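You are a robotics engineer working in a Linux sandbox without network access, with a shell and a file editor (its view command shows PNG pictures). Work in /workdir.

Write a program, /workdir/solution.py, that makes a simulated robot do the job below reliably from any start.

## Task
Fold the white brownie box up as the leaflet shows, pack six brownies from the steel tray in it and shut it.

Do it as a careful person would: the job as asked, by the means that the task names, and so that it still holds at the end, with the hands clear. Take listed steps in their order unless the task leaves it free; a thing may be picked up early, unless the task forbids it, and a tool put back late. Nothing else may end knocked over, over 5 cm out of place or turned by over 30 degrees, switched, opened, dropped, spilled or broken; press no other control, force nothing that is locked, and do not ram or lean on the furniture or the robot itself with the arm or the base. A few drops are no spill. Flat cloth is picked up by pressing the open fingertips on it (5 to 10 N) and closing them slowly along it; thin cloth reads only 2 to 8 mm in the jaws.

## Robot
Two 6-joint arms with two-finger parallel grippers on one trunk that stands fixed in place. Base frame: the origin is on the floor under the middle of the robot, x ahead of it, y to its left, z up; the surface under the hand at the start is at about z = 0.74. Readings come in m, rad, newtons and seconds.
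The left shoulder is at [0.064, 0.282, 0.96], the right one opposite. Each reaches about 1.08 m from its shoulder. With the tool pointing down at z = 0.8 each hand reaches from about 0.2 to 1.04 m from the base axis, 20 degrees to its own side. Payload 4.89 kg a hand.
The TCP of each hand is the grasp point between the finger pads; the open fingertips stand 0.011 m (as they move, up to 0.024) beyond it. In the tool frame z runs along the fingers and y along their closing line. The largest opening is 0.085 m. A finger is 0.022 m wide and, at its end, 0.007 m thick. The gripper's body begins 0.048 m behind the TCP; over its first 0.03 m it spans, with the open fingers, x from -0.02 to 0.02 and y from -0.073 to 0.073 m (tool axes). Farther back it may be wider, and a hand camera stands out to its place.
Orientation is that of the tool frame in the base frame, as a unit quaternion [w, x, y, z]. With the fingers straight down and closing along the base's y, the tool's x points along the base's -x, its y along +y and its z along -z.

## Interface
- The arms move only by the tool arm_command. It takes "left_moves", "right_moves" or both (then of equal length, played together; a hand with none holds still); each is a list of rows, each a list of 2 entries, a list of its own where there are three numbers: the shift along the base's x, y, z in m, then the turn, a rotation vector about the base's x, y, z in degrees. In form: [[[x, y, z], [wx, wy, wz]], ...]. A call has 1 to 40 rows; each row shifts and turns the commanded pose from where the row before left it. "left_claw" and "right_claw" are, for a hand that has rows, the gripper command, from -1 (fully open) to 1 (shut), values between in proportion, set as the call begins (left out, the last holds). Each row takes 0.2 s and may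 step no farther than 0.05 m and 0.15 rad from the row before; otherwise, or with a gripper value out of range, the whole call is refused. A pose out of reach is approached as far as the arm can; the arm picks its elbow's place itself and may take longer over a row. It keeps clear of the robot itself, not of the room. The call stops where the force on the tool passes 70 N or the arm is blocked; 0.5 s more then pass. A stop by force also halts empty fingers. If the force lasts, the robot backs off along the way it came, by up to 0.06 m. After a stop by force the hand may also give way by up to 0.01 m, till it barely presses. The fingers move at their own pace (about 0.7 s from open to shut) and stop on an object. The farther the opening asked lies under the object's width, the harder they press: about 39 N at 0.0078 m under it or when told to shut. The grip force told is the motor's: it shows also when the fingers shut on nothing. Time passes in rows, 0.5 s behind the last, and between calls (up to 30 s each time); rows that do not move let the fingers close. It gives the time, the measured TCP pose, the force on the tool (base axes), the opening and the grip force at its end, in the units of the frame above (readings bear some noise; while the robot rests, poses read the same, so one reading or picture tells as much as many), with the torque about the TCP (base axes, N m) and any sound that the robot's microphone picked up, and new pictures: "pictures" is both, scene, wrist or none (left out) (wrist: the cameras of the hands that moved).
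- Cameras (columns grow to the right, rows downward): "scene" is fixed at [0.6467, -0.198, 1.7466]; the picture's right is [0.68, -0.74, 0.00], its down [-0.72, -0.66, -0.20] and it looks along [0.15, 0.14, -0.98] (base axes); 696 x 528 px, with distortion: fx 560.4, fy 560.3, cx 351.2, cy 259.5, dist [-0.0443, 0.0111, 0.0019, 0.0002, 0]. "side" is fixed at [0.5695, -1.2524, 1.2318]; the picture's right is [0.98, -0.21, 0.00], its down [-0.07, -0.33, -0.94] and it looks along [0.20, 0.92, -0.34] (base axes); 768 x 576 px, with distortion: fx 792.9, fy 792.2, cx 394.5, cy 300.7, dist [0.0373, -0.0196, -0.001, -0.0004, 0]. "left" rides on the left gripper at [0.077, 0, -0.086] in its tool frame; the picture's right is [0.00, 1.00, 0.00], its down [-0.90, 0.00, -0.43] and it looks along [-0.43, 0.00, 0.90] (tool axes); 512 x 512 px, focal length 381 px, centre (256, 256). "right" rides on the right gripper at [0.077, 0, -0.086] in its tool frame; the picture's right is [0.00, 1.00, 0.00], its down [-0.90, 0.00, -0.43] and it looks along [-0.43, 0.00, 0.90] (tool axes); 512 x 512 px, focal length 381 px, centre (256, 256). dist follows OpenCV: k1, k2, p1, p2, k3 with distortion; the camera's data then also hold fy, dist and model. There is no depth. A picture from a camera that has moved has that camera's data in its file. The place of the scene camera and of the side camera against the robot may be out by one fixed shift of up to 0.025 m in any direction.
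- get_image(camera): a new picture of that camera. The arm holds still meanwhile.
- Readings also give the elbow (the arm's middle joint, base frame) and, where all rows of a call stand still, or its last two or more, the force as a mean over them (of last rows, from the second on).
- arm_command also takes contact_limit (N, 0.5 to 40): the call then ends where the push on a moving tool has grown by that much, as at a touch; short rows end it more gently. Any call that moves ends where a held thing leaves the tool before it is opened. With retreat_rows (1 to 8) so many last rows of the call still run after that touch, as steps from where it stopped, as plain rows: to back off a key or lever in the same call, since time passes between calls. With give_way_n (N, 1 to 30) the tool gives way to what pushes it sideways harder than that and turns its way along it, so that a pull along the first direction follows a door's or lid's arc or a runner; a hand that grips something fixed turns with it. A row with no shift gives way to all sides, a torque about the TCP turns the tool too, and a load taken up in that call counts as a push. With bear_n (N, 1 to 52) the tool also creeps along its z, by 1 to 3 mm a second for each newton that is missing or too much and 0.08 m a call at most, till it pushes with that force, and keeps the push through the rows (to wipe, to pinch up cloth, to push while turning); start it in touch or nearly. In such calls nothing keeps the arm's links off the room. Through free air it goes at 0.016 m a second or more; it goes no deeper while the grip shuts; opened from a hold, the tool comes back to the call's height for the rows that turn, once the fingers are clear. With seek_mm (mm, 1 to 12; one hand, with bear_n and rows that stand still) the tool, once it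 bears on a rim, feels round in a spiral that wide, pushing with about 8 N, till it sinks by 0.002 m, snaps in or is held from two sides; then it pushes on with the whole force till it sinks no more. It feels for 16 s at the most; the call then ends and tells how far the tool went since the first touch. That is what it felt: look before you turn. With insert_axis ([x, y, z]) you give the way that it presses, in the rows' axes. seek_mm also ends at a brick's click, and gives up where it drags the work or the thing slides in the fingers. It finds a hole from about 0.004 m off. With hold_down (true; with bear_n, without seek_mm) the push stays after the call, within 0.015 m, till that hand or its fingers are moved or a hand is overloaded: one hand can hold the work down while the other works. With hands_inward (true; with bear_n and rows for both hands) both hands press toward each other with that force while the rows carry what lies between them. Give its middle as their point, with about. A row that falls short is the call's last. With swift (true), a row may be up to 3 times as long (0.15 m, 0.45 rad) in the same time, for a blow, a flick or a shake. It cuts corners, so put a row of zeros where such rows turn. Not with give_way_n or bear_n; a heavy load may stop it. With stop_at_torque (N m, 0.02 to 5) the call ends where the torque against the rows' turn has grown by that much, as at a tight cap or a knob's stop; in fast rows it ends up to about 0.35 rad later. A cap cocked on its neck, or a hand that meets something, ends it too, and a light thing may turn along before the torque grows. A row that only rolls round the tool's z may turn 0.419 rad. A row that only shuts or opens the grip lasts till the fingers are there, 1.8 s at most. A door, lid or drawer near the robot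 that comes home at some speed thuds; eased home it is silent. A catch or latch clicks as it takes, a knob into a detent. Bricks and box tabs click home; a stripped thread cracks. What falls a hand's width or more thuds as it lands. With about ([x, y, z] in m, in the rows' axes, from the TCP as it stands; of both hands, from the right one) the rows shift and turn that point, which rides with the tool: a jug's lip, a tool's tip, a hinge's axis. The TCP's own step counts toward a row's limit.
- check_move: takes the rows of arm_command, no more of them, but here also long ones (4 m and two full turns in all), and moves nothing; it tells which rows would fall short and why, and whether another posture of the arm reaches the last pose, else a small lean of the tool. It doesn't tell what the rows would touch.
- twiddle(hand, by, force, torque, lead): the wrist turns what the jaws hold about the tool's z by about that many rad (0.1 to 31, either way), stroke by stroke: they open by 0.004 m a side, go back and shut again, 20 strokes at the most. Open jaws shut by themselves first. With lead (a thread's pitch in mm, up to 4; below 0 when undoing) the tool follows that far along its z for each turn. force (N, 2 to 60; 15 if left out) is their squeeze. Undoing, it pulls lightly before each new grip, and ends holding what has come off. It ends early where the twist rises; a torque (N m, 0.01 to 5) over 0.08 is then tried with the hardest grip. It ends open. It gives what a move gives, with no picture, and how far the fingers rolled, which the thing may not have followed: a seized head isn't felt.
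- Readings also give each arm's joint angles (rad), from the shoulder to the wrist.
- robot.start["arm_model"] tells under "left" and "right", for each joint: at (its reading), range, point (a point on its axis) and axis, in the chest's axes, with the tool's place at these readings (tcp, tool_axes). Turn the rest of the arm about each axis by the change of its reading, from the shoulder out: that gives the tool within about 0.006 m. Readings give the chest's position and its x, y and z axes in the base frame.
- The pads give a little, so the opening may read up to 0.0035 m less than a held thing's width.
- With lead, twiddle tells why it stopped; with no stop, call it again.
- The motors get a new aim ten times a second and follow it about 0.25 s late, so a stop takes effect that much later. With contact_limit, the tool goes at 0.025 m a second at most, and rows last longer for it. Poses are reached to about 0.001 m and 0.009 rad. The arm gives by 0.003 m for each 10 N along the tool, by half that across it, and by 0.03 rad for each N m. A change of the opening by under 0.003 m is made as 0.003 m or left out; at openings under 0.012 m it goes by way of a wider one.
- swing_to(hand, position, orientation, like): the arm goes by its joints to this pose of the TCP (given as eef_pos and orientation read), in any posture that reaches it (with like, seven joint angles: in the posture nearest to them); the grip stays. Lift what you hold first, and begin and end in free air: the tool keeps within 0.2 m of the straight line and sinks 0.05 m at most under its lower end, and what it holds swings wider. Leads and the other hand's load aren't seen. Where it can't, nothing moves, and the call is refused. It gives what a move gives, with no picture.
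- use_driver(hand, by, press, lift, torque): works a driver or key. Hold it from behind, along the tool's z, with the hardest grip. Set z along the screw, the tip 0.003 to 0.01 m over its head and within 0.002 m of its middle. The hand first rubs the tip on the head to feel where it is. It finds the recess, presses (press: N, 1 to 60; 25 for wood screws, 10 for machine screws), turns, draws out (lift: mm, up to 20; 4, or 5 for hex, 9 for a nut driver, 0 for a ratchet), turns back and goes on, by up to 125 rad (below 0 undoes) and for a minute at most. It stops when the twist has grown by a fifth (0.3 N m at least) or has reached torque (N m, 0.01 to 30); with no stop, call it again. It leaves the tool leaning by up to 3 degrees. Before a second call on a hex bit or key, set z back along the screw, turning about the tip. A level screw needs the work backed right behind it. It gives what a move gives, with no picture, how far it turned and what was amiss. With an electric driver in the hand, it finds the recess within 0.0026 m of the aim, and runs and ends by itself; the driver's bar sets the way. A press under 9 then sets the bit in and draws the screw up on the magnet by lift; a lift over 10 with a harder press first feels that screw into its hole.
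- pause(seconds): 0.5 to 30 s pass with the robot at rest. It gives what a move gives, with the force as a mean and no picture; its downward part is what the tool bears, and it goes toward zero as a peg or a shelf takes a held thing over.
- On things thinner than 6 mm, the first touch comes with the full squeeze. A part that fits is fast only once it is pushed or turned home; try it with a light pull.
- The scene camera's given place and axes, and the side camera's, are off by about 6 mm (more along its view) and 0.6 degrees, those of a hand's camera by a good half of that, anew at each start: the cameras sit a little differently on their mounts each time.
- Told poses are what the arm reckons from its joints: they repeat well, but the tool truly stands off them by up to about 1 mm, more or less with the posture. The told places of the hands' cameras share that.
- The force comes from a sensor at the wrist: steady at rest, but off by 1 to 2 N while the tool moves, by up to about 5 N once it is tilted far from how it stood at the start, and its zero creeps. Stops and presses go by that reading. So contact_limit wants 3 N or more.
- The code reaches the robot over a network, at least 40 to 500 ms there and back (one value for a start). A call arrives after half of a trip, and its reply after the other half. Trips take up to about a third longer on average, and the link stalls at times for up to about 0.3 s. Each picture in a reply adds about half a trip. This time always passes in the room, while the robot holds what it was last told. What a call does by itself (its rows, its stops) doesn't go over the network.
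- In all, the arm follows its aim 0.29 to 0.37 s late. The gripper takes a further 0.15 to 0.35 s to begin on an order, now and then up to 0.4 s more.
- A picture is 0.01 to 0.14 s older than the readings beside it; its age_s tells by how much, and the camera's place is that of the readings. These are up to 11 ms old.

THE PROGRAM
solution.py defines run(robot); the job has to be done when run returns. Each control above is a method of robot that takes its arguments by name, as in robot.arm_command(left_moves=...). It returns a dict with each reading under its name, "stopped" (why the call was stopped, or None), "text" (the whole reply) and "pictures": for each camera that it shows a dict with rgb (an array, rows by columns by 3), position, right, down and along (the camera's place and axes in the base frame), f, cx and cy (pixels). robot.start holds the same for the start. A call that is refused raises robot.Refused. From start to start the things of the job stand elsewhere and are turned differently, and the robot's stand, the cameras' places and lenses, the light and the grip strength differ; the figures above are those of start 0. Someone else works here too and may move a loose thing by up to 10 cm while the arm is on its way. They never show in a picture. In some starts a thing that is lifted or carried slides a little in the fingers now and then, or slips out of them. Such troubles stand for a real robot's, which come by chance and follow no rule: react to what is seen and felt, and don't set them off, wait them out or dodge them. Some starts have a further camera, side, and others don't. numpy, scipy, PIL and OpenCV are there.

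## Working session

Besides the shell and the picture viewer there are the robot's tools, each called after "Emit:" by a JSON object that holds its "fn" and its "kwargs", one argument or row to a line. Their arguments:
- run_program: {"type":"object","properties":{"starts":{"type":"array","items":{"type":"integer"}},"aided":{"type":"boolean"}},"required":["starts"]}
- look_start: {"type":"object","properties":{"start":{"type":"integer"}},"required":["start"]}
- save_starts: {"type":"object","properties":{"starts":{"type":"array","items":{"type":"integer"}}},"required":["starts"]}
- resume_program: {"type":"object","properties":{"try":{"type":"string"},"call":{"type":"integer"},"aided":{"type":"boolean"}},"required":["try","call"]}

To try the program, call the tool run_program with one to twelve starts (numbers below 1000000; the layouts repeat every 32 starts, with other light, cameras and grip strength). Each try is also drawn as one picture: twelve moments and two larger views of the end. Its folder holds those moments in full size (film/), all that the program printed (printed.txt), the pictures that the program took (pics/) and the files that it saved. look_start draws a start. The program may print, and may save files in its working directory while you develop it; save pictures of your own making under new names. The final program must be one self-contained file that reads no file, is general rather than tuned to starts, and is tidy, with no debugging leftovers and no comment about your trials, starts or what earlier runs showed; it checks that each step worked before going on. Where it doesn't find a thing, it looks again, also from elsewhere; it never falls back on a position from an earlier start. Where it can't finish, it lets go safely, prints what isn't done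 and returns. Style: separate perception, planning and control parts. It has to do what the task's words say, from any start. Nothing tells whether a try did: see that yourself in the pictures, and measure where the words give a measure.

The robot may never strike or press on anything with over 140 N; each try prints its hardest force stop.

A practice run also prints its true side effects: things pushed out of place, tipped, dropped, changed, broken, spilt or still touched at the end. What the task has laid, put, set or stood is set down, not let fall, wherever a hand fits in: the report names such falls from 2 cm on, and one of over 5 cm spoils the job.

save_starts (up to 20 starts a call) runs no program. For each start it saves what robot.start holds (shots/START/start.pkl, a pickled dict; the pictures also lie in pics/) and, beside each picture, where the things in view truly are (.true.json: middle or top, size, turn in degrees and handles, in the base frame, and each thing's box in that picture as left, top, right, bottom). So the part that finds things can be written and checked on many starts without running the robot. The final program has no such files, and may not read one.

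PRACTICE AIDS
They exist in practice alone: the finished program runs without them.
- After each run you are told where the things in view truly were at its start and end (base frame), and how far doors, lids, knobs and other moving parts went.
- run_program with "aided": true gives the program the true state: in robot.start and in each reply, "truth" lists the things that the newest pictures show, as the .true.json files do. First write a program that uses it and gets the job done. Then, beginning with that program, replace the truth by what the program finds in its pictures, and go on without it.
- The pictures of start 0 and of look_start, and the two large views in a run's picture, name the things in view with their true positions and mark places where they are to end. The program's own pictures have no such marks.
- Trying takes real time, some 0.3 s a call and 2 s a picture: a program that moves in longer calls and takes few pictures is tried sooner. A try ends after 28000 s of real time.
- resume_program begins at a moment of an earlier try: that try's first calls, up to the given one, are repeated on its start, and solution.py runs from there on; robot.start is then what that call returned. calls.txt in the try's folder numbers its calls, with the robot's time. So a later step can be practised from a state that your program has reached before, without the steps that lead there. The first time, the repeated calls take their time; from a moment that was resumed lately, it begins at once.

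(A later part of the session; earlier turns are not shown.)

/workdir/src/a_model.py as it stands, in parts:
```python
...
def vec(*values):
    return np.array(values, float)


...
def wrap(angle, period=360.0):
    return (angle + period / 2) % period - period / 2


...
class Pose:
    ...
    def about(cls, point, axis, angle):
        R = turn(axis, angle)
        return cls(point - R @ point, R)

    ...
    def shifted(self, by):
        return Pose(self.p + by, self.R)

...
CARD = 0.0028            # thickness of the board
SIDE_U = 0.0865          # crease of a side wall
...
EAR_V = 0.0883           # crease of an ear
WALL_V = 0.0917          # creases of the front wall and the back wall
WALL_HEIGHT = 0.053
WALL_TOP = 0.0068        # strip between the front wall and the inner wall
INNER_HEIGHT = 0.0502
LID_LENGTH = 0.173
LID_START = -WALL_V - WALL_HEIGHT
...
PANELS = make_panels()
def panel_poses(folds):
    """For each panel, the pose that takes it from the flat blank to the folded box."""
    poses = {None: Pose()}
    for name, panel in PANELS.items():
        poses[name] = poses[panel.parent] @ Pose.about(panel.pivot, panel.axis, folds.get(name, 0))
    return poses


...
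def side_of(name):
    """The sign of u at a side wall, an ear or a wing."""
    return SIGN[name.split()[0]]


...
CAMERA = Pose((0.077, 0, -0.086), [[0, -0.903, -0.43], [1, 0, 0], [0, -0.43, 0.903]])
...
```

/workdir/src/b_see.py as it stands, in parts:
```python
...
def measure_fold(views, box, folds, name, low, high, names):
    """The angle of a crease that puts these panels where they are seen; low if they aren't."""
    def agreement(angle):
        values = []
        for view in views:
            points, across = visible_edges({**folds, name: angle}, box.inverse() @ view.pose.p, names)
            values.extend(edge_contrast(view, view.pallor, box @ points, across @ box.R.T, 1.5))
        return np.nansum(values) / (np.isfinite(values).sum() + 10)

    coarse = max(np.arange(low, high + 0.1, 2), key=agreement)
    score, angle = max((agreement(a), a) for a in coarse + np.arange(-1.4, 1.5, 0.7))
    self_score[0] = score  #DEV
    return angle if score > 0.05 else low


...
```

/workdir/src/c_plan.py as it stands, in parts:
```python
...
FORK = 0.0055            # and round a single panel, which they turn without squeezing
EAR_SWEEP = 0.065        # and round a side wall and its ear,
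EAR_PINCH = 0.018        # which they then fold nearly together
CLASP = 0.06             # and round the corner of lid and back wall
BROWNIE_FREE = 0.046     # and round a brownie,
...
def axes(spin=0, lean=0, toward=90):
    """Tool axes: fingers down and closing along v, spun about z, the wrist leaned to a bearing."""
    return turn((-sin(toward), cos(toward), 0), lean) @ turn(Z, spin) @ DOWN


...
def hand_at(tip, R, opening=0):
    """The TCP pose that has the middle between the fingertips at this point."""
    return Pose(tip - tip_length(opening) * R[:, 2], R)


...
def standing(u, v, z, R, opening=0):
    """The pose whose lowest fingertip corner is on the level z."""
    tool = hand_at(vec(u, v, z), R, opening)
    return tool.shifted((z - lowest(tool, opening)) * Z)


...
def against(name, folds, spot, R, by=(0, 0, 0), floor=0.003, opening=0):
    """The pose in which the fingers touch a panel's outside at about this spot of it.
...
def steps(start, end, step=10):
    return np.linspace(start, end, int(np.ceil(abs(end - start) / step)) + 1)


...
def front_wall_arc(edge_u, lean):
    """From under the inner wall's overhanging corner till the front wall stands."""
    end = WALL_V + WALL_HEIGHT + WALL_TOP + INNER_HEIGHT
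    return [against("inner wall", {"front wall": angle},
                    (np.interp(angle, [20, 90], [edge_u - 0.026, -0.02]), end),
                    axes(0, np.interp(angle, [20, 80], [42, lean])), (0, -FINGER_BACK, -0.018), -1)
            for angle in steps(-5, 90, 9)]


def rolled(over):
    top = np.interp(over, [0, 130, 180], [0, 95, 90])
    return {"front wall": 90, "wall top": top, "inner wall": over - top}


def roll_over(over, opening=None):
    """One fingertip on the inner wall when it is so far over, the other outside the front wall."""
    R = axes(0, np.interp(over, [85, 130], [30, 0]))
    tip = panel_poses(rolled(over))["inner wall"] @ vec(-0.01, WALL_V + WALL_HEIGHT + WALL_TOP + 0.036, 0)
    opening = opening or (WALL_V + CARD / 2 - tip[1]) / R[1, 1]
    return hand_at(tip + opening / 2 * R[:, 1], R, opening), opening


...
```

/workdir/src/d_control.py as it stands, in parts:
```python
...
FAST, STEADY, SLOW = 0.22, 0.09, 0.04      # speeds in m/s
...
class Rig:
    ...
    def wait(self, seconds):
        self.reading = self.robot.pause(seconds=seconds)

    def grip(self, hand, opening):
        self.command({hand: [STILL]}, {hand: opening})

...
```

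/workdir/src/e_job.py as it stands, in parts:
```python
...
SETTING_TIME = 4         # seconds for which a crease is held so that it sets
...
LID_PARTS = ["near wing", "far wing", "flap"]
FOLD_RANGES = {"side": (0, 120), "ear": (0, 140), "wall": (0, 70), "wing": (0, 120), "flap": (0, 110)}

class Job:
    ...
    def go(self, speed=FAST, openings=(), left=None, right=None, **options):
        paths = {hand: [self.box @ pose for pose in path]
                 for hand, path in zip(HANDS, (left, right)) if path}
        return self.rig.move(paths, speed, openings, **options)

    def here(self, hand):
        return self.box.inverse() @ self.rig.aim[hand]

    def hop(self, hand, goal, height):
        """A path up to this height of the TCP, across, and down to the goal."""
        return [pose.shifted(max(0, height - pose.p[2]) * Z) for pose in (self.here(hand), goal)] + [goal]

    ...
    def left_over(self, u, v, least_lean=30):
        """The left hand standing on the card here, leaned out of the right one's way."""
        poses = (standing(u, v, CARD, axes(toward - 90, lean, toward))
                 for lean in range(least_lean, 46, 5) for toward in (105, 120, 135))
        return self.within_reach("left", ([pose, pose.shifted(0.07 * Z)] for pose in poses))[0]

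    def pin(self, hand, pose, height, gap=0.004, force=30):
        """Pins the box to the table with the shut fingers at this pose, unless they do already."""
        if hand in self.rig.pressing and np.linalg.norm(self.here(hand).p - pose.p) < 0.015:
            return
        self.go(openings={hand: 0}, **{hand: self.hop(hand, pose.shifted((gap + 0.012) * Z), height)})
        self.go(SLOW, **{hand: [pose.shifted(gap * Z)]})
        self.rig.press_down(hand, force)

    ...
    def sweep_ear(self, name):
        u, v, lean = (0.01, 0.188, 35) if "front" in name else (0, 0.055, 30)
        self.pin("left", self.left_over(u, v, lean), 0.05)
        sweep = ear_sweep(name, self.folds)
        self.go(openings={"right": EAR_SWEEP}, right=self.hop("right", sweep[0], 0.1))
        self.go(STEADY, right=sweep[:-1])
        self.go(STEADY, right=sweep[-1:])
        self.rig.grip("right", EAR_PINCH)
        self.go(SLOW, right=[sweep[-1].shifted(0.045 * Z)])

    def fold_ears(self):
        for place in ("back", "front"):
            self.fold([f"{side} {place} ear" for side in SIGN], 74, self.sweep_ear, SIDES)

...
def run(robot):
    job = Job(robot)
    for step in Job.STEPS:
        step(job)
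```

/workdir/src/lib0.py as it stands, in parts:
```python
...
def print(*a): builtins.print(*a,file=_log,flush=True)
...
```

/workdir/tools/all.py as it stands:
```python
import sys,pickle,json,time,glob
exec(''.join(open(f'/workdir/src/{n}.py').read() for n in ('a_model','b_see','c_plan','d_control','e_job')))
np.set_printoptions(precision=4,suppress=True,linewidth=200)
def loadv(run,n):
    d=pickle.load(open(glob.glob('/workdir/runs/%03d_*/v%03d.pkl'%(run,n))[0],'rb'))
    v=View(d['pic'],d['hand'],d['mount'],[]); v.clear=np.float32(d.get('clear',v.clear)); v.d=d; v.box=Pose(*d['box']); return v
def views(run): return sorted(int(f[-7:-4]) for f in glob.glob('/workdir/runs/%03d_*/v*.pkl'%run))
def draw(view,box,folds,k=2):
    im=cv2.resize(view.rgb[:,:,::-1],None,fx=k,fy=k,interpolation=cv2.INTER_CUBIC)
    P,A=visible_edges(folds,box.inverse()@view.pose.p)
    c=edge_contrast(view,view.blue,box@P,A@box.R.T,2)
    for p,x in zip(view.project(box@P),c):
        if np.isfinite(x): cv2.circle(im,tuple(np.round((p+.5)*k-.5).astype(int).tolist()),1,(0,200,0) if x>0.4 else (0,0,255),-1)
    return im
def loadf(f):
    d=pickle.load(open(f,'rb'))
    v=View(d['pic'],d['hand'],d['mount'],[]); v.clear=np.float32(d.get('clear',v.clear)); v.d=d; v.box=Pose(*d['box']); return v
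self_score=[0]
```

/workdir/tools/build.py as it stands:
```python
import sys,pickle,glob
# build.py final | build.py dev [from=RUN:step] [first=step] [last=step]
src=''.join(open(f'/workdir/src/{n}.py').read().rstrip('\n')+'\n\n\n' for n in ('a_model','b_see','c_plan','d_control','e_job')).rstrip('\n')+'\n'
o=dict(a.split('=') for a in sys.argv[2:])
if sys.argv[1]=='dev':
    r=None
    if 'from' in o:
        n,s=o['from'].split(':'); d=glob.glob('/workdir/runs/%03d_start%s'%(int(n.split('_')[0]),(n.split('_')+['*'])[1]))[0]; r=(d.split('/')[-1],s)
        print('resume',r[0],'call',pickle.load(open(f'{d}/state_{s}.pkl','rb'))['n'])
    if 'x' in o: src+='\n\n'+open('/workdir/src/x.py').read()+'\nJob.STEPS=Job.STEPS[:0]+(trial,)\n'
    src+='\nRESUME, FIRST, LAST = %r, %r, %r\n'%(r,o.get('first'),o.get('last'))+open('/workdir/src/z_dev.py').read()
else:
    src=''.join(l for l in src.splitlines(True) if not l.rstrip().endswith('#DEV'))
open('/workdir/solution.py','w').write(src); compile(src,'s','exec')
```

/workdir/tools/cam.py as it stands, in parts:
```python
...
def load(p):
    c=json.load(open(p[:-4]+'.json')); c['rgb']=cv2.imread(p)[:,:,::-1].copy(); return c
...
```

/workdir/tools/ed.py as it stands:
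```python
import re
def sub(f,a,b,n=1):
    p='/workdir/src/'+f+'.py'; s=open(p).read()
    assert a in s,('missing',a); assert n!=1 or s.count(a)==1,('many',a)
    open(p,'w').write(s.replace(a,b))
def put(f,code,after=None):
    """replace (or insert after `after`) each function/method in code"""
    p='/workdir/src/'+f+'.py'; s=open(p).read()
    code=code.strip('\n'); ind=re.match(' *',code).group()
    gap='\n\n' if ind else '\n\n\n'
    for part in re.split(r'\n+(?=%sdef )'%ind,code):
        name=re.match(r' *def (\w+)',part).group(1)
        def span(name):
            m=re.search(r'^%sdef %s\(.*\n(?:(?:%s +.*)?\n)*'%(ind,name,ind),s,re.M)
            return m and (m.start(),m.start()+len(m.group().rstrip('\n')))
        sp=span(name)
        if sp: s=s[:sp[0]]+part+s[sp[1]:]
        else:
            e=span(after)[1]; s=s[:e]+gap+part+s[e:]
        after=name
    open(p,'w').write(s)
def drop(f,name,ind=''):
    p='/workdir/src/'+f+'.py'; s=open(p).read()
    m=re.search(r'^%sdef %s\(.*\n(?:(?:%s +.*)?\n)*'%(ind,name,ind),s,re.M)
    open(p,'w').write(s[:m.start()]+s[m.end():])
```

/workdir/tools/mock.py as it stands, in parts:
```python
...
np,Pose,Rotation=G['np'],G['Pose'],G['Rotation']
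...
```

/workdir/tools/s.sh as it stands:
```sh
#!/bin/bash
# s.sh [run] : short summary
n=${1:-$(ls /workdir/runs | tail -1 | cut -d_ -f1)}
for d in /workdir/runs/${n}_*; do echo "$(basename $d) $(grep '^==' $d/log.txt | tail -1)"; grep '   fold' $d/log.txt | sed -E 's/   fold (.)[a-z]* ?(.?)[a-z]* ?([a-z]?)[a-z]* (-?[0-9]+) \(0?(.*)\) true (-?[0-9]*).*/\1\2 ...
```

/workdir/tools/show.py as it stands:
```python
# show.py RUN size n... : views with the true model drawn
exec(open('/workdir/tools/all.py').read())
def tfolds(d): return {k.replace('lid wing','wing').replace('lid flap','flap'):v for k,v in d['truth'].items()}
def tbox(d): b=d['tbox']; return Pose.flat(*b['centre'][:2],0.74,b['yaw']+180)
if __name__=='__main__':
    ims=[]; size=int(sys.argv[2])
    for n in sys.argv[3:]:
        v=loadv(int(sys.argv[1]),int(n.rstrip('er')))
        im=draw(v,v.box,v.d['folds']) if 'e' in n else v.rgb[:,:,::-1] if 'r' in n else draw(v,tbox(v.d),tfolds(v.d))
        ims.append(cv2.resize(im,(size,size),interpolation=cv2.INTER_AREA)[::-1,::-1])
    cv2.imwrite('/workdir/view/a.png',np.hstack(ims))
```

```bash
cd /workdir && grep -v "   match\|   fold\|look_from\|locate" runs/042*/log.txt | head -42 | cut -c1-150
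```

```text
== raise_sides after call 36 real 67
#37 72s lift_far_side L(-119 72 41.6) F(-1 -1 0) w0.0 R(158 -62 47.0) F(0 -0 3) w0.0 B(0 1 0 y1 t0)
#38 74s lift_far_side L(-112 72 12.4) F(-1 -1 1) w0.0 R(159 -62 27.3) F(-0 0 3) w0.0 B(-1 1 11 y1 t14)
#39 76s lift_far_side L(-110 72 31.9) F(-0 -1 0) w0.0 R(136 -62 27.2) F(1 -0 2) w0.0 B(-11 1 8 y0 t13)
#40 78s pin L(-2 66 50.7) F(-1 -1 1) w0.0 B(-1 1 6 y1 t9)
#41 79s pin L(-3 67 39.6) F(-1 -1 1) w0.0 B(-2 1 5 y1 t9)
#42 81s pin L(-3 66 23.7) F(-5 -1 21) w0.0 B(-4 1 1 y-1 t1) fs=15
#43 82s pin L(-3 66 23.0) F(-8 -0 29) w0.0 B(-4 1 0 y-1 t0)
#44 87s lift_far_side R(133 -50 44.7) F(0 1 1) w0.0 fs=48
#50 98s lift_near_side R(-170 -46 30.6) F(-0 1 -1) w0.0
#51 104s lift_near_side R(-132 -45 46.5) F(-0 0 0) w0.0 B(3 1 0 y1 t0) ns=47
#57 113s crease_side R(-148 -44 43.1) F(-1 1 2) w0.0
#58 116s crease_side l:F(-1 -1 29) R(-66 -45 53.2) F(-9 0 5) w0.0 B(2 2 0 y1 t0) nbe=-6 ns=138 nfe=-6
#59 118s crease_side R(-57 -45 43.2) F(-12 -3 21) w0.0 B(3 2 0 y2 t0) nbe=-55 ns=155 nfe=-55
#61 126s crease_side R(-107 -45 58.5) F(-0 -1 0) w0.0 B(4 2 0 y2 t0) nbe=-43 ns=93 nfe=-43
#62 128s crease_side R(147 -44 43.4) F(-0 -0 0) w0.0
#63 132s crease_side R(68 -45 55.7) F(8 -2 5) w0.0 B(3 2 0 y2 t0) fbe=-8 fs=139 ffe=-8
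#64 133s crease_side R(62 -45 46.9) F(11 -4 23) w0.0 fbe=-47 fs=153 ffe=-47
#66 141s crease_side R(108 -45 58.8) F(-1 -0 0) w0.0 fbe=-43 fs=93 ffe=-43
== fold_ears after call 71 real 198
#72 151s sweep_ear R(-155 -80 53.4) F(-1 -0 0) w64.8
#73 155s sweep_ear R(-88 -92 46.8) F(-4 -8 4) w70.0 B(2 3 3 y2 t2) nbe=16 bw=-8 ns=120 fw=2
#74 157s sweep_ear l:F(4 16 30) R(-81 -74 42.6) F(-10 -29 0) w69.2 B(4 16 5 y-2 t3) nbe=12 ns=128
#75 160s sweep_ear l:F(-2 9 30) R(-80 -64 45.5) F(-4 -2 4) w20.4 B(-2 18 0 y-6 t0) nbe=-1 bw=0 ns=136
#76 162s sweep_ear R(-80 -65 89.8) F(-2 0 -0) w18.0 nbe=1 ns=94
#77 165s sweep_ear R(156 -80 53.2) F(-1 0 0) w64.8
#78 168s sweep_ear R(87 -91 44.7) F(1 -4 1) w64.4 B(-2 17 0 y-6 t0) fbe=90
#79 170s sweep_ear R(79 -65 44.1) F(-1 -1 -0) w64.8 fbe=130 fs=91
#80 171s sweep_ear R(79 -65 44.2) F(-2 0 -0) w18.8 g1 fbe=163 fs=83
#81 173s sweep_ear R(78 -64 90.5) F(-1 0 -0) w18.4 fbe=87
RETRY ['near back ear']
#87 182s pin L(-6 51 37.7) F(-1 -0 0) w0.0 B(-1 -1 1 y0 t0)
#88 184s pin L(-3 66 42.8) F(-1 -1 1) w0.0
#89 185s pin L(-4 66 31.1) F(-1 -1 1) w0.0
#90 187s pin L(-4 66 23.3) F(-9 2 28) w0.0 B(0 -1 0 y0 t0)
#91 191s sweep_ear R(-154 -80 53.0) F(-0 -0 1) w64.8
#92 195s sweep_ear l:F(-0 7 29) R(-88 -94 45.2) F(-6 -13 1) w68.4 B(6 2 3 y3 t1) nbe=14 bw=-6 ns=117 fs=86
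#93 196s sweep_ear R(-79 -64 45.7) F(-4 -1 1) w66.8 B(5 3 0 y2 t0) nbe=-3 bw=0 ns=136
#94 198s sweep_ear R(-79 -64 45.4) F(-3 1 1) w18.8 ns=126
#95 200s sweep_ear R(-79 -65 90.3) F(-1 -0 0) w18.4 ns=94
RETRY ['near back ear']
#101 212s sweep_ear R(-154 -80 53.3) F(-1 -0 0) w64.8
```

```bash
cd /workdir && python3 - <<'EOF'
exec(open('/workdir/tools/ed.py').read())
put('c_plan','''
def ear_sweep(name):
    """One open finger folds an ear in, and the other comes to stand outside the side wall."""
    s, e = side_of(name), 1 if "front" in name else -1
    # Pushed higher up, the ear would tilt the side wall and dig in with its tip.
    spot, finger = (s * (SIDE_U + 0.007), e * (EAR_V + 0.044)), (0, s * (EAR_SWEEP / 2 + 0.005), 0)
    path = [against(name, {PANELS[name].parent: 90, name: angle}, spot,
                    axes(90, np.interp(angle, [-65, -10], [11, 0]), 90 + 90 * s), finger, opening=EAR_SWEEP)
            for angle in steps(-65, 110, 15)]
    u = s * (SIDE_U + CARD / 2 - EAR_PINCH / 2)
    return path + [standing(u, e * (EAR_V - 0.024), 0.006, axes(90), EAR_PINCH)]
''')
sub('e_job','ear_sweep(name, self.folds)','ear_sweep(name)')
sub('e_job','''        self.go(SLOW, right=[sweep[-1].shifted(0.045 * Z)])''','''        self.rig.grip("right", EAR_SWEEP)
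        self.go(STEADY, right=sweep[:-7:-1])''')
sub('c_plan','''    tip = panel_poses(rolled(over))["inner wall"] @ vec(-0.01, WALL_V + WALL_HEIGHT + WALL_TOP + 0.036, 0)''',
'''    # With a short lever the crease below the wall top gives first.
    lever = np.interp(over, [65, 95], [0.02, 0.036])
    tip = panel_poses(rolled(over))["inner wall"] @ vec(-0.01, INNER_START + lever, 0)''')
sub('c_plan','end = WALL_V + WALL_HEIGHT + WALL_TOP + INNER_HEIGHT','end = INNER_START + INNER_HEIGHT')
sub('a_model','INNER_HEIGHT = 0.0502\n','INNER_START = WALL_V + WALL_HEIGHT + WALL_TOP\nINNER_HEIGHT = 0.0502\n')
EOF
cat > tools/q.sh <<'EOF'
#!/bin/bash
# q.sh run[_start] from-step [lines] [width]: log without the looking
r=${1%%_*}; s=${1#*_}; [ "$s" == "$1" ] && s='*'
sed -n "/== $2/,\$p" /workdir/runs/$(printf %03d $((10#$r)))_start$s/log.txt | grep -v "   match\|   fold\|look_from\| locate " | head -${3:-40} | cut -c1-${4:-150} | sed 's/ w0.0//g; s/(-0 /(0 /g; s/ -0\b/ 0/g'
EOF
chmod +x tools/q.sh; python3 tools/build.py dev from=42:fold_ears; python3 tools/mock.py 3
```

```text
resume 042_start3 call 71
3 t493 r:sweep_ear+0; 
```

Emit:
{"fn": "resume_program", "kwargs": {
  "try": "042_start3",
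  "call": 71,
  "aided": true
}}

```text
start 3: the program ran to its end; ended at 331 s after 85 calls; force stops 0; side effects: brownie box is still touched; brownie box front is still touched; brownie box inner is still touched; picture: runs/043_start3/film.png
truly, at the start (base frame, m): white brownie box middle [0.819, -0.061, 0.741], turned 172.0 degrees; brownie middle [0.91, 0.233, 0.753], turned -93.0 degrees; white brownie box inside top [0.818, -0.063, 0.743], turned 172.0 degrees; brownie middle [0.977, 0.226, 0.753], turned -96.0 degrees; brownie middle [0.842, 0.241, 0.753], turned -99.0 degrees; brownie middle [0.836, 0.181, 0.753], turned -96.0 degrees; brownie middle [0.903, 0.174, 0.753], turned -99.0 degrees; brownie middle [0.971, 0.166, 0.753], turned -93.0 degrees; white brownie box right lid wing middle [0.686, -0.28, 0.741], turned to 0.0 degrees (shut 90.0, open 0.0); white brownie box right back ear middle [0.691, -0.163, 0.741], turned to 0.0 degrees (shut 90.0, open 0.0); white brownie box lid middle [0.788, -0.291, 0.741], turned to 0.0 degrees (shut 90.0, open 0.0); white brownie box back wall middle [0.803, -0.179, 0.741], turned to -0.0 degrees (shut 90.0, open 0.0); white brownie box right side middle [0.707, -0.046, 0.741], turned to -0.0 degrees (shut 90.0, open 0.0); white brownie box lid flap middle [0.774, -0.398, 0.741], turned to 0.0 degrees (shut 90.0, open 0.0); white brownie box left lid wing middle [0.889, -0.308, 0.741], turned to 0.0 degrees (shut 90.0, open 0.0); white brownie box left back ear middle [0.915, -0.193, 0.741], turned to 0.0 degrees (shut 90.0, open 0.0)
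truly, at the end (base frame, m): white brownie box middle [0.83, -0.064, 0.741], turned -156.0 degrees; brownie middle [0.911, 0.236, 0.753], turned -95.0 degrees; white brownie box inside top [0.831, -0.065, 0.743], turned -156.0 degrees; brownie middle [0.979, 0.227, 0.753], turned -98.0 degrees; brownie middle [0.844, 0.245, 0.753], turned -101.0 degrees; brownie middle [0.836, 0.185, 0.753], turned -98.0 degrees; brownie middle [0.903, 0.177, 0.753], turned -101.0 degrees; brownie middle [0.971, 0.168, 0.753], turned -95.0 degrees; white brownie box front wall middle [0.793, 0.02, 0.768], turned to 90.0 degrees (shut 90.0, open 0.0); white brownie box inner wall middle [0.806, -0.01, 0.788], turned to 7.2 degrees (shut 90.0, open 0.0); white brownie box wall top middle [0.794, 0.016, 0.794], turned to 96.3 degrees (shut 90.0, open 0.0); white brownie box back wall middle [0.879, -0.172, 0.741], turned to 0.0 degrees (shut 90.0, open 0.0); white brownie box left back ear middle [0.923, -0.123, 0.771], turned to 82.9 degrees (shut 90.0, open 0.0); white brownie box right back ear middle [0.814, -0.168, 0.768], turned to 90.5 degrees (shut 90.0, open 0.0); white brownie box right side middle [0.751, -0.099, 0.768], turned to 90.0 degrees (shut 90.0, open 0.0); white brownie box left side middle [0.911, -0.027, 0.768], turned to 84.8 degrees (shut 90.0, open 0.0)
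truly, parts that move: white brownie box right lid wing turns from 90 (shut) to 0 (open) degrees: 0 at the start, 0 to 0 on the way, -0 at the end; white brownie box right back ear turns from 90 (shut) to 0 (open) degrees: 0 at the start, -78.3 to 172 on the way, 90.5 at the end; white brownie box lid turns from 90 (shut) to 0 (open) degrees: 0 at the start, 0 to 0 on the way, 0 at the end; white brownie box back wall turns from 90 (shut) to 0 (open) degrees: -0 at the start, -11.8 to 0.3 on the way, 0 at the end; white brownie box right side turns from 90 (shut) to 0 (open) degrees: -0 at the start, -0 to 161 on the way, 90 at the end; white brownie box lid flap turns from 90 (shut) to 0 (open) degrees: 0 at the start, 0 to 0 on the way, 0 at the end; white brownie box left lid wing turns from 90 (shut) to 0 (open) degrees: 0 at the start, 0 to 0 on the way, 0 at the end; white brownie box left back ear turns from 90 (shut) to 0 (open) degrees: 0 at the start, -78 to 152.6 on the way, 82.9 at the end
```

```bash
cd /workdir && tools/s.sh; tools/q.sh 43 fold_ears 62
```

```text
043_start3 == raise_front_wall after call 142 real 364
ns 95/93(.23) fs 88/90(.65) nbe -1/1(.28) fbe 84/83(.42) ns 77/76(.25) fs 89/90(.62) nbe 92/90(.29) fbe 84/83(.40) ns 93/91(.39) fs 81/83(.67) nfe 47/47(.39) ffe 97/-42(.08) ns 85/89(.22) fs 83/83(.63) nfe 85/83(.32) ffe 0/-42(.05) ns 85/89(.21) fs 82/83(.68) nfe 85/83(.32) ffe 97/-42(.05) 
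RETRY ['near back ear']
#111 234s sweep_ear R(171 94 30.7) F(-0 0 1) w64.8 B(84 18 1 y21 t0) fs=83 right hand out of reach, approached as far as the arm can: row 3 (row 3: joint 3 at its end (1 is at the shoulder); short by 
RETRY ['near front ear']
RETRY ['far front ear']
#134 286s sweep_ear R(127 55 146.2) F(-1 0 0) w65.2 right hand out of reach, approached as far as the arm can: row 11 (row 11: joint 3 at its end (1 is at the shoulder); short by 0.011 m and 0.087 rad
    raise Failure("the inner wall does not roll over")
<run_path>.Failure: the inner wall does not roll over
real 415 {nlw: 0 nbe: 90 lid: 0 bw: 0 ns: 90 lf: 0 flw: 0 fbe: 83 nfe: 90 fs: 85 fw: 90 wt: 96 iw: 7 ffe: -42}
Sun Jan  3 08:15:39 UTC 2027
== fold_ears after call 71 real 125
#72 151s sweep_ear l:F(-3 0 31) R(-172 -83 33.3) F(-1 0 1) w64.8 B(1 1 0 y1 t0) nbe=-43 ns=93 fbe=-43 nfe=-43 fs=93 ffe=-43
#73 155s sweep_ear l:F(4 4 29) R(-77 -86 26.7) F(-2 -2 4) w68.8 B(6 4 0 y5 t0) nbe=-10 ns=139
#74 156s sweep_ear R(-79 -65 30.2) F(-3 -3 1) w68.0 nbe=-16 ns=141
#75 158s sweep_ear R(-78 -64 30.7) F(-3 -1 3) w19.2 nbe=-10 ns=132
#76 160s sweep_ear R(-79 -64 30.6) F(-4 -1 1) w67.2 B(7 4 0 y5 t0) nbe=-18 ns=142
#77 162s sweep_ear R(-99 -128 26.0) F(-3 1 3) w66.8 nbe=2 ns=119
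#78 166s sweep_ear R(173 -84 38.6) F(3 -1 11) w65.2 ns=94 fbe=-40 fs=91
#79 169s sweep_ear R(79 -87 26.1) F(0 -1 0) w65.2 fbe=98
#80 170s sweep_ear R(78 -64 29.9) F(-1 -1 0) w65.2 fbe=121
#81 172s sweep_ear l:F(-2 3 29) R(82 -65 31.6) F(6 -5 1) w19.6 g4 B(2 3 0 y2 t0) fbe=153 fs=93
#82 175s sweep_ear R(82 -66 31.5) F(-1 0 0) w65.2 fbe=127 fs=90
#83 177s sweep_ear R(96 -127 24.3) F(0 0 0) w65.2 fbe=83
RETRY ['near back ear']
#89 189s sweep_ear R(-171 -83 33.0) F(-1 0 1) w65.2 nbe=-1
#90 192s sweep_ear l:F(4 17 30) R(-78 -98 31.3) F(-8 -34 13) w67.2 g1 B(13 26 5 y4 t3) nbe=44 bw=-12 ns=104 fw=3
#91 193s sweep_ear l:F(-2 12 27) R(-78 -65 30.2) F(0 -2 0) w65.2 B(14 34 0 y4 t0) nbe=108 bw=0 ns=92 fw=1
#92 196s sweep_ear R(-77 -64 31.1) F(4 0 2) w18.4 g2 B(13 32 0 y4 t0) nbe=172 ns=74
#93 197s sweep_ear R(-79 -65 30.2) F(-1 0 0) w65.2 nbe=108
#94 200s sweep_ear R(-99 -128 26.1) F(0 0 0) w65.2 nbe=91 ns=76
#100 209s pin L(-14 35 37.3) F(0 -1 0) B(-2 -1 1 y1 t0)
#101 211s pin L(7 201 43.2) F(0 -1 1)
#102 212s pin L(6 201 29.7) F(0 -1 1)
#103 214s pin L(6 202 23.0) F(-8 -1 29)
#104 219s sweep_ear R(-171 84 33.9) F(-2 0 6) w65.2 g1
#105 222s sweep_ear l:F(6 0 30) R(-78 92 30.2) F(-4 13 8) w65.6 g1 B(65 17 1 y14 t0) ns=92 nfe=65
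#106 223s sweep_ear l:F(3 -11 31) R(-80 71 32.3) F(-5 15 5) w65.2 B(81 16 1 y20 t0) ns=78 nfe=93
#107 225s sweep_ear R(-79 65 32.3) F(-2 2 8) w17.6 ns=61 nfe=66
#108 228s sweep_ear R(-81 69 32.5) F(-6 12 2) w64.0 B(83 18 2 y20 t1) ns=88 nfe=47 fw=-4 iw=2
#109 230s sweep_ear R(-100 128 25.4) F(1 0 0) w64.8 B(83 18 1 y20 t0) ns=92 fw=0 iw=0
#110 233s sweep_ear R(171 83 33.2) F(0 0 0) w64.8
#111 234s sweep_ear R(171 94 30.7) F(0 0 1) w64.8 B(84 18 1 y21 t0) fs=83 right hand out of reach, approached as far as the arm can: row 3 (row 3: jo
#112 236s fold L(6 202 38.2) F(-2 0 0) B(83 19 1 y21 t0)
#113 240s fold L(-6 249 95.6) F(-1 -1 0)
#114 244s fold R(158 95 119.4) F(0 0 -1) w64.8
RETRY ['near front ear']
#120 255s pin L(7 202 42.7) F(0 0 1)
#121 256s pin L(6 200 30.0) F(-1 0 1)
#122 258s pin L(6 200 22.7) F(-7 0 29)
#123 263s sweep_ear R(-170 83 32.2) F(-1 0 1) w64.8
#124 267s sweep_ear R(-78 87 25.9) F(-1 2 0) w64.8 nfe=110
#125 269s sweep_ear R(-78 64 29.8) F(-1 2 0) w64.8 ns=90 nfe=134
#126 270s sweep_ear R(-79 63 29.8) F(0 1 1) w18.4 nfe=158
#127 272s sweep_ear R(-79 64 30.2) F(0 1 0) w65.2 nfe=134
#128 274s sweep_ear R(-99 128 25.2) F(0 0 0) w65.2 nfe=84
RETRY ['far front ear']
#134 286s sweep_ear R(127 55 146.2) F(-1 0 0) w65.2 right hand out of reach, approached as far as the arm can: row 11 (row 11: joint 3 at its end (1 i
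#135 288s fold L(4 201 37.7) F(-1 0 0)
#136 291s fold L(-8 252 95.5) F(-1 -1 0)
#137 297s fold R(103 62 232.7) F(-1 0 -1) w65.2
== raise_front_wall after call 142 real 364
#143 308s pin R(6 -72 42.4) F(0 1 1)
#144 309s pin R(5 -72 31.0) F(0 0 1)
#145 311s pin R(5 -72 24.7) F(-9 0 29) B(0 0 0 y1 t0)
#146 313s raise_front_wall L(-74 239 14.0) F(-1 -1 1) B(1 0 0 y1 t0)
#147 315s raise_front_wall L(-75 240 -15.2) F(-1 -1 2)
#148 319s raise_front_wall L(-20 113 109.8) F(-2 0 1) B(3 0 0 y0 t0) nfe=89 fw=84 wt=7 iw=6
#149 321s raise_front_wall L(-10 121 83.7) F(-3 1 1) w56.4 r:F(-3 1 30) fw=90 wt=10
#150 324s raise_front_wall L(-9 83 65.5) F(-1 1 5) w61.2 g2 wt=51 iw=12
#151 326s raise_front_wall L(-9 79 63.5) F(-1 4 4) w48.0 g2 nfe=91 wt=68 iw=8
#152 328s raise_front_wall L(-9 77 60.4) F(-1 8 6) w44.0 g8 wt=74
#153 329s raise_front_wall L(-8 77 55.8) F(-1 2 9) w44.0 g5 ns=88
```

```bash
cd /workdir && ls runs/043_start3/film runs/043_start3/pics | tail -8 | tr '\n' ' '; tools/q.sh 43 raise_front_wall 15 | tail -3; python3 tools/crop.py 1 560 0.13 0,0.06,0.06 -1
```

```text
175_right.json 175_right.png 177_right.json 177_right.png 192_side.json 192_side.png 193_scene.json 193_scene.png #154 331s raise_front_wall L(-8 77 34.0) F(0 4 8) w48.8 g5 nfe=90 wt=96
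Traceback (most recent call last):
  File "solution.py", line 1397, in run
1 pictures
```

View /workdir/view/a.png

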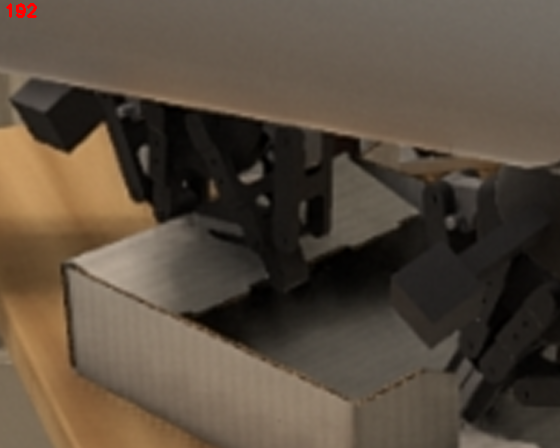

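```bash
cd /workdir && python3 - <<'EOF'
exec(open('/workdir/tools/ed.py').read())
sub('c_plan','''    # With a short lever the crease below the wall top gives first.
    lever = np.interp(over, [65, 95], [0.02, 0.036])
''',''); sub('c_plan','INNER_START + lever','INNER_START + 0.036')
put('c_plan','''
def ear_twist(name, start, end):
    """The fingers astride an ear from above, the camera over its crease; the side stays upright."""
    s, e = side_of(name), 1 if "front" in name else -1
    R = np.column_stack([-e * V, s * e * Z * -1, -s * U])
    tool = hand_at(vec(s * (SIDE_U + 0.022), e * (EAR_V + 0.045), CARD / 2), R, FORK)
    return [panel_poses({PANELS[name].parent: 90, name: angle})[name] @ tool for angle in steps(start, end, 8)]
''',after='ear_sweep'); drop('c_plan','ear_sweep')
sub('c_plan','s * e * Z * -1','-s * e * Z')
sub('c_plan','''EAR_SWEEP = 0.065        # and round a side wall and its ear,
EAR_PINCH = 0.018        # which they then fold nearly together
''','')
put('e_job','''
    def twist_ear(self, name):
        u, v, lean = (0.01, 0.188, 35) if "front" in name else (0, 0.055, 30)
        self.pin("left", self.left_over(u, v, lean), 0.05)
        twist = ear_twist(name, self.folds.get(name, -40), 153)
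        self.go(openings={"right": 0.035}, right=self.hop("right", twist[0].shifted(0.04 * Z), 0.1))
        self.go(STEADY, right=twist[:1])
        self.rig.grip("right", FORK)
        self.go(STEADY, right=twist)
        self.rig.wait(SETTING_TIME)
        self.go(STEADY, right=ear_twist(name, 153, 92))
        self.rig.grip("right", 0.02)
        self.go(STEADY, right=[self.here("right").shifted(0.045 * Z)])
''',after='sweep_ear'); drop('e_job','sweep_ear','    '); sub('e_job','self.sweep_ear','self.twist_ear')
sub('e_job','"ear": (0, 140)','"ear": (-60, 130)')
sub('b_see','score > 0.05 else low','score > 0.1 else low')
EOF
cat > /tmp/t.py <<'EOF'
exec(open('/workdir/tools/all.py').read())
for n in ('near back ear','far back ear','near front ear','far front ear'):
    P=ear_twist(n,-40,153); print(n,np.linalg.det(P[0].R),[(round(wrap(p.yaw-180)),(p@CAMERA.p).round(2)[:2]) for p in P[::8]], P[0].R[:,2])
st=pickle.load(open('/workdir/shots/3/start.pkl','rb')); print(st['arm_model']['right']['range'],st['right_joint angles'])
EOF
python3 /tmp/t.py
```

```text
near back ear -0.9999999999999998 [(-130, array([-0.07, -0.06])), (-68, array([-0.1 , -0.06])), (-6, array([-0.12, -0.08])), (55, array([-0.1 , -0.11]))] [ 0.  0. -1.]
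far back ear -0.9999999999999998 [(-50, array([ 0.07, -0.06])), (-112, array([ 0.1 , -0.06])), (-174, array([ 0.12, -0.08])), (125, array([ 0.1 , -0.11]))] [-0.  0. -1.]
near front ear -0.9999999999999998 [(130, array([-0.07,  0.06])), (68, array([-0.1 ,  0.06])), (6, array([-0.12,  0.08])), (-55, array([-0.1 ,  0.11]))] [ 0.  0. -1.]
far front ear -0.9999999999999998 [(50, array([0.07, 0.06])), (112, array([0.1 , 0.06])), (174, array([0.12, 0.08])), (-125, array([0.1 , 0.11]))] [-0.  0. -1.]
[[-2.96706, 2.96706], [-1.65806, 1.95477], [0.0, 0.0], [0.03491, 2.86234], [-1.15192, 4.76475], [-2.96706, 2.96706], [-3.05433, 3.05433]] [0.101, 0.218, 0.0, 1.744, 1.962, 1.571, 0.101]
```

```bash
cd /workdir && python3 - <<'EOF'
exec(open('/workdir/tools/ed.py').read())
put('c_plan','''
def ear_twist(name, start, end):
    """Astride an ear from above, the fingers turn it and at once keep its side wall upright."""
    s, e = side_of(name), 1 if "front" in name else -1
    square = hand_at(vec(s * (SIDE_U - 0.05), e * EAR_V, 0.028), axes(0, 15, 90 - 90 * s), FORK)
    return [Pose.about(vec(s * SIDE_U, e * EAR_V, 0), s * e * Z, angle - 90) @ square
            for angle in steps(start, end, 8)]
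''')
sub('e_job','''        u, v, lean = (0.01, 0.188, 35) if "front" in name else (0, 0.055, 30)
        self.pin("left", self.left_over(u, v, lean), 0.05)
''','''        self.pin("left", self.left_over(0.005, 0.188, 40), 0.05)
''')
EOF
python3 tools/build.py dev from=42:fold_ears; python3 tools/mock.py 3 8 21
```

```text
resume 042_start3 call 71
3 t528 ; 8 t533 ; 21 t529 ; 
```

Emit:
{"fn": "resume_program", "kwargs": {
  "try": "042_start3",
  "call": 71,
  "aided": true
}}

```text
start 3: the program ran to its end; ended at 604 s after 216 calls; force stops 0; side effects: none; picture: runs/044_start3/film.png
truly, at the start (base frame, m): white brownie box middle [0.819, -0.061, 0.741], turned 172.0 degrees; brownie middle [0.91, 0.233, 0.753], turned -93.0 degrees; white brownie box inside top [0.818, -0.063, 0.743], turned 172.0 degrees; brownie middle [0.977, 0.226, 0.753], turned -96.0 degrees; brownie middle [0.842, 0.241, 0.753], turned -99.0 degrees; brownie middle [0.836, 0.181, 0.753], turned -96.0 degrees; brownie middle [0.903, 0.174, 0.753], turned -99.0 degrees; brownie middle [0.971, 0.166, 0.753], turned -93.0 degrees; white brownie box right lid wing middle [0.686, -0.28, 0.741], turned to 0.0 degrees (shut 90.0, open 0.0); white brownie box right back ear middle [0.691, -0.163, 0.741], turned to 0.0 degrees (shut 90.0, open 0.0); white brownie box lid middle [0.788, -0.291, 0.741], turned to 0.0 degrees (shut 90.0, open 0.0); white brownie box back wall middle [0.803, -0.179, 0.741], turned to -0.0 degrees (shut 90.0, open 0.0); white brownie box right side middle [0.707, -0.046, 0.741], turned to -0.0 degrees (shut 90.0, open 0.0); white brownie box lid flap middle [0.774, -0.398, 0.741], turned to 0.0 degrees (shut 90.0, open 0.0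); white brownie box left lid wing middle [0.889, -0.308, 0.741], turned to 0.0 degrees (shut 90.0, open 0.0); white brownie box left back ear middle [0.915, -0.193, 0.741], turned to 0.0 degrees (shut 90.0, open 0.0)
truly, at the end (base frame, m): white brownie box middle [0.79, -0.044, 0.741], turned -178.0 degrees; brownie middle [0.841, -0.074, 0.752], turned -87.0 degrees; white brownie box inside top [0.79, -0.046, 0.743], turned -178.0 degrees; brownie middle [0.84, -0.016, 0.752], turned -88.0 degrees; brownie middle [0.792, -0.077, 0.752], turned -88.0 degrees; brownie middle [0.79, -0.02, 0.752], turned -87.0 degrees; brownie middle [0.747, -0.064, 0.752], turned -87.0 degrees; brownie middle [0.977, 0.225, 0.753], turned -96.0 degrees; white brownie box wall top middle [0.786, 0.044, 0.794], turned to 94.7 degrees (shut 90.0, open 0.0); white brownie box left front ear middle [0.843, 0.046, 0.768], turned to 89.6 degrees (shut 90.0, open 0.0); white brownie box front wall middle [0.786, 0.047, 0.768], turned to 89.5 degrees (shut 90.0, open 0.0); white brownie box inner wall middle [0.786, 0.04, 0.768], turned to 84.5 degrees (shut 90.0, open 0.0); white brownie box right lid wing middle [0.718, -0.282, 0.764], turned to 90.7 degrees (shut 90.0, open 0.0); white brownie box right back ear middle [0.736, -0.131, 0.768], turned to 98.0 degrees (shut 90.0, open 0.0); white brownie box left lid wing middle [0.881, -0.275, 0.764], turned to 91.0 degrees (shut 90.0, open 0.0); white brownie box lid middle [0.8, -0.275, 0.744], turned to -2.2 degrees (shut 90.0, open 0.0)
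truly, parts that move: white brownie box right lid wing turns from 90 (shut) to 0 (open) degrees: 0 at the start, 0 to 172 on the way, 90.7 at the end; white brownie box right back ear turns from 90 (shut) to 0 (open) degrees: 0 at the start, -43 to 166.7 on the way, 98 at the end; white brownie box lid turns from 90 (shut) to 0 (open) degrees: 0 at the start, -2.4 to 0.1 on the way, -2.2 at the end; white brownie box back wall turns from 90 (shut) to 0 (open) degrees: -0 at the start, -0.5 to 78.5 on the way, 2.3 at the end; white brownie box right side turns from 90 (shut) to 0 (open) degrees: -0 at the start, -0 to 93.3 on the way, 90.2 at the end; white brownie box lid flap turns from 90 (shut) to 0 (open) degrees: 0 at the start, -1.4 to 55.7 on the way, 54.1 at the end; white brownie box left lid wing turns from 90 (shut) to 0 (open) degrees: 0 at the start, 0 to 172 on the way, 91 at the end; white brownie box left back ear turns from 90 (shut) to 0 (open) degrees: 0 at the start, -42.7 to 149.9 on the way, 86.6 at the end
```

```bash
cd /workdir && tools/s.sh; tools/q.sh 44 fold_ears 42 120
```

```text
044_start3 == pack after call 217 real 572
ns 0/87(.00) fs 86/87(.72) nbe -60/86(.03) fbe 88/87(.35) ns 78/77(.21) fs 86/87(.65) nbe 100/98(.21) fbe 89/87(.36) ns 91/90(.15) fs 87/87(.64) nfe 89/89(.19) ffe 85/86(.33) bw 28/28(.45) bw 29/28(.45) nw 52/53(.35) fw 53/53(.71) f 55/54(.66) bw 1/1(.38) f 55/54(.70) fw 91/91(.68) nw 91/90(.24) 
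RETRY ['near back ear']
    return self.within_reach("left", ([take, leave, take.shifted(0.07 * Z), leave.shifted(0.07 * Z)]
  File "solution.py", line 912, in within_reach
    raise Failure(f"the work is out of the {hand} hand's reach")
<run_path>.Failure: the work is out of the left hand's reach
real 694 {nlw: 91 nbe: 98 lid: -2 bw: 2 ns: 90 lf: 54 flw: 91 fbe: 87 nfe: 90 fs: 90 fw: 90 wt: 95 iw: 84 ffe: 90}
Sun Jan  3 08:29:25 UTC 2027
== fold_ears after call 71 real 1
#72 148s pin L(-5 67 36.0) F(0 -1 0) B(-1 2 1 y1 t0) nbe=-43 ns=93 fbe=-43 nfe=-43 fs=93 ffe=-43
#73 150s pin L(1 203 41.8) F(-1 -1 1)
#74 151s pin L(2 202 30.2) F(-1 -1 2)
#75 153s pin L(1 202 22.6) F(-8 0 29) B(-1 1 1 y1 t0)
#76 158s twist_ear R(-115 -122 91.3) F(-1 -1 0) w35.6
#77 160s twist_ear R(-114 -121 51.2) F(-1 0 1) w35.6
#78 162s twist_ear R(-115 -121 51.3) F(-1 -1 1) w5.2
#79 168s twist_ear R(-66 -49 51.5) F(1 0 1) w5.2 nbe=149 ns=88
#81 175s twist_ear R(-43 -87 51.3) F(0 0 0) w5.2 nbe=89
#82 176s twist_ear R(-43 -87 50.9) F(0 0 -1) w20.0 nbe=86
#83 178s twist_ear R(-44 -87 96.4) F(0 0 0) w20.0
#84 182s twist_ear R(116 -122 91.1) F(-1 -1 0) w35.2
#85 184s twist_ear R(114 -121 51.0) F(-1 0 0) w35.2
#86 185s twist_ear R(114 -122 51.2) F(-1 0 0) w6.4 fbe=-41
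#87 192s twist_ear R(66 -49 51.3) F(-1 0 1) w6.4 fbe=150 fs=88
#89 199s twist_ear R(43 -88 51.2) F(-1 1 1) w6.4 fbe=88
#90 200s twist_ear R(43 -87 51.0) F(0 0 1) w20.4
#91 202s twist_ear R(42 -87 96.1) F(0 0 0) w20.4
RETRY ['near back ear']
#97 214s twist_ear R(-124 -110 90.9) F(-1 0 1) w34.8
#98 215s twist_ear R(-124 -111 51.3) F(-2 0 1) w34.8
#99 217s twist_ear R(-125 -110 51.1) F(-1 0 1) w5.2
#100 223s twist_ear R(-65 -49 51.6) F(1 0 0) w5.2 nbe=166 ns=78
#102 231s twist_ear R(-43 -87 50.9) F(0 1 0) w5.2 nbe=112
#103 232s twist_ear R(-43 -87 51.4) F(0 0 -1) w20.4 nbe=120
#104 234s twist_ear R(-44 -86 96.4) F(0 1 -1) w20.4 nbe=99
#110 245s twist_ear R(-115 122 90.4) F(0 0 1) w34.8
#111 247s twist_ear R(-114 121 52.3) F(1 0 1) w34.8
#112 248s twist_ear R(-114 121 52.2) F(0 -1 2) w3.2 g18 B(0 2 7 y0 t4) ns=85 nfe=-40 fw=4
#113 254s twist_ear l:F(1 -2 30) R(-66 52 52.9) F(3 10 2) w3.2 g8 B(2 1 1 y-1 t0) ns=90 nfe=154 fs=89 fw=-1
#115 262s twist_ear R(-43 87 52.0) F(2 1 1) w3.2 g8 B(2 1 1 y0 t0) nfe=93
#116 263s twist_ear R(-43 87 50.7) F(0 -1 0) w20.0 nfe=90
#117 264s twist_ear R(-43 87 95.9) F(-1 1 0) w20.0
#118 269s twist_ear R(114 121 92.0) F(0 0 0) w34.8
#119 270s twist_ear R(114 122 50.6) F(0 1 0) w34.8
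#120 272s twist_ear R(114 122 50.7) F(0 0 0) w6.0 ffe=-39
#121 278s twist_ear R(67 49 52.0) F(-2 1 0) w6.0 fs=87 ffe=149
#123 286s twist_ear R(43 87 50.4) F(-1 0 0) w6.0 ffe=91
#124 287s twist_ear R(42 87 50.2) F(-1 0 0) w20.0 ffe=86
#125 288s twist_ear R(42 86 95.4) F(-1 1 0) w20.0
== raise_front_wall after call 130 real 247
```

```bash
cd /workdir && grep -A8 "^#92 " runs/044*/log.txt | cut -c1-110; grep match runs/044*/log.txt | awk 'NR%2==0' | sed -E 's/ +match (....).*err/\1/' | tr '\n' ' '; echo; tools/q.sh 44 raise_front_wall 24 130 | tail -17;  tools/q.sh 44 pack 100 200 | grep -v "^ " | tail -14; python3 tools/show.py 44 420 94e 96e
```

```text
#92 203s locate R(42 -87 96.0) F(-0 0 0) w20.4
#93 205s look_from R(-27 -80 300.8) F(-0 -0 -0) w85.2
   match 0.91 [ 0.7298 -0.1157] -0.4 err [-0.2 -0.7]
   match 0.91 [ 0.7298 -0.1157] -0.4 err [-0.2 -0.7]
#95 206s look_from R(94 -80 262.3) F(-1 -1 1) w85.2 B(0 1 1 y0 t0)
   fold near side 0 (0.00) true 87.8
   fold far side 86 (0.72) true 87.0
   fold near back ear -60 (0.03) true 86.5
   fold far back ear 88 (0.35) true 87.0
0.91 [-0.2 -0.7] 0.96 [-0.2 -0.6] 0.95 [-0.1 -1. ] 0.58 [-0.4 -0.6] 0.33 [16.7  5.3] 0.28 [  13.1 -106. ] 0.56 [ 0.1 -1.6] 0.23 [12.  5.] 0.27 [  15.3 -105.4] 0.63 [ 0.3 -1.5] 0.32 [12.6  4.5] 0.66 [-0.2 -0.4] 0.77 [-1.2 -2. ] 0.76 [-1.4 -2.3] 0.76 [-1.4 -2.6] 0.78 [-1.2 -2.4] 0.77 [-1.3 -2.1] 0.76 [-1.5 -2.7] 
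#137 311s raise_front_wall L(-20 114 109.4) F(-1 0 0) r:F(-6 2 30) B(2 1 0 y1 t0) fw=84 wt=7 iw=6
#138 313s raise_front_wall L(-10 117 99.6) F(-1 0 0) w56.0 fw=90 wt=10 iw=9 ffe=90
#139 315s raise_front_wall L(-9 82 63.3) F(-1 1 3) w56.4 wt=76 iw=12
#140 317s raise_front_wall L(-10 77 61.3) F(0 3 2) w44.8 g2 wt=92
#141 319s raise_front_wall L(-10 75 58.2) F(2 1 1) w40.8 g4 wt=98 iw=18 stopped in row 3 (left hand): the held thing left the tool
#142 320s raise_front_wall L(-10 75 58.2) F(0 3 5) w40.8 g4
#143 322s raise_front_wall L(-10 77 53.0) F(0 3 6) w34.0 g3 iw=34
#144 323s raise_front_wall L(-9 77 32.1) F(1 6 8) w34.8 g5 iw=52
== lock_front_wall after call 144 real 294
#145 325s lock_front_wall l:F(0 0 3) R(6 -72 42.0) F(1 0 0) B(1 -2 0 y0 t0) iw=54
#146 326s lock_front_wall R(7 -73 44.0) F(1 1 0)
#147 328s lock_front_wall L(-9 75 29.6) F(-1 1 3) w17.6 g21 B(2 -10 0 y0 t0) wt=75 iw=96
#148 330s lock_front_wall L(-9 88 29.7) F(0 -1 0) w34.4 B(2 -1 1 y0 t0) wt=80 iw=99
#149 332s lock_front_wall L(-10 87 99.1) F(0 0 0) w34.4
#150 334s lock_front_wall L(-3 212 107.7) F(0 -2 0) w34.4 fs=90
#154 341s pin R(0 86 95.1) F(0 0 0) B(0 1 1 y0 t0)
#155 343s pin R(0 87 84.2) F(0 0 0)
#270 578s transfer L(-3 26 100.0) F(1 0 0) w46.4
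#273 584s transfer L(123 255 100.3) F(1 0 0) w85.2
#275 586s transfer L(123 255 100.7) F(0 0 1) w46.4
#276 587s transfer L(121 256 53.9) F(0 0 1) w46.4
#277 589s transfer L(122 256 31.3) F(0 0 1) w46.4
#278 590s transfer L(122 256 32.0) F(0 0 4) w28.4 g12
#279 591s transfer L(121 256 44.6) F(0 0 0) w33.6 g2 stopped in row 1 (left hand): the held thing left the tool
#280 594s transfer L(-52 -31 100.5) F(1 0 0) w33.2 g1 B(-3 -14 0 y0 t0)
#281 596s transfer L(-52 -31 31.6) F(0 0 1) w33.2 g1
#282 598s transfer L(-52 -31 31.5) F(0 0 0) w46.4
#283 599s transfer L(-52 -31 99.4) F(0 0 0) w46.4
<run_path>.Failure: the work is out of the left hand's reach

real 694 {'nlw': 91, 'nbe': 98, 'lid': -2, 'bw': 2, 'ns': 90, 'lf': 54, 'flw': 91, 'fbe': 87, 'nfe': 90, 'fs': 90, 'fw': 90, 'wt': 95, 'iw': 84, 'ffe': 90}
```

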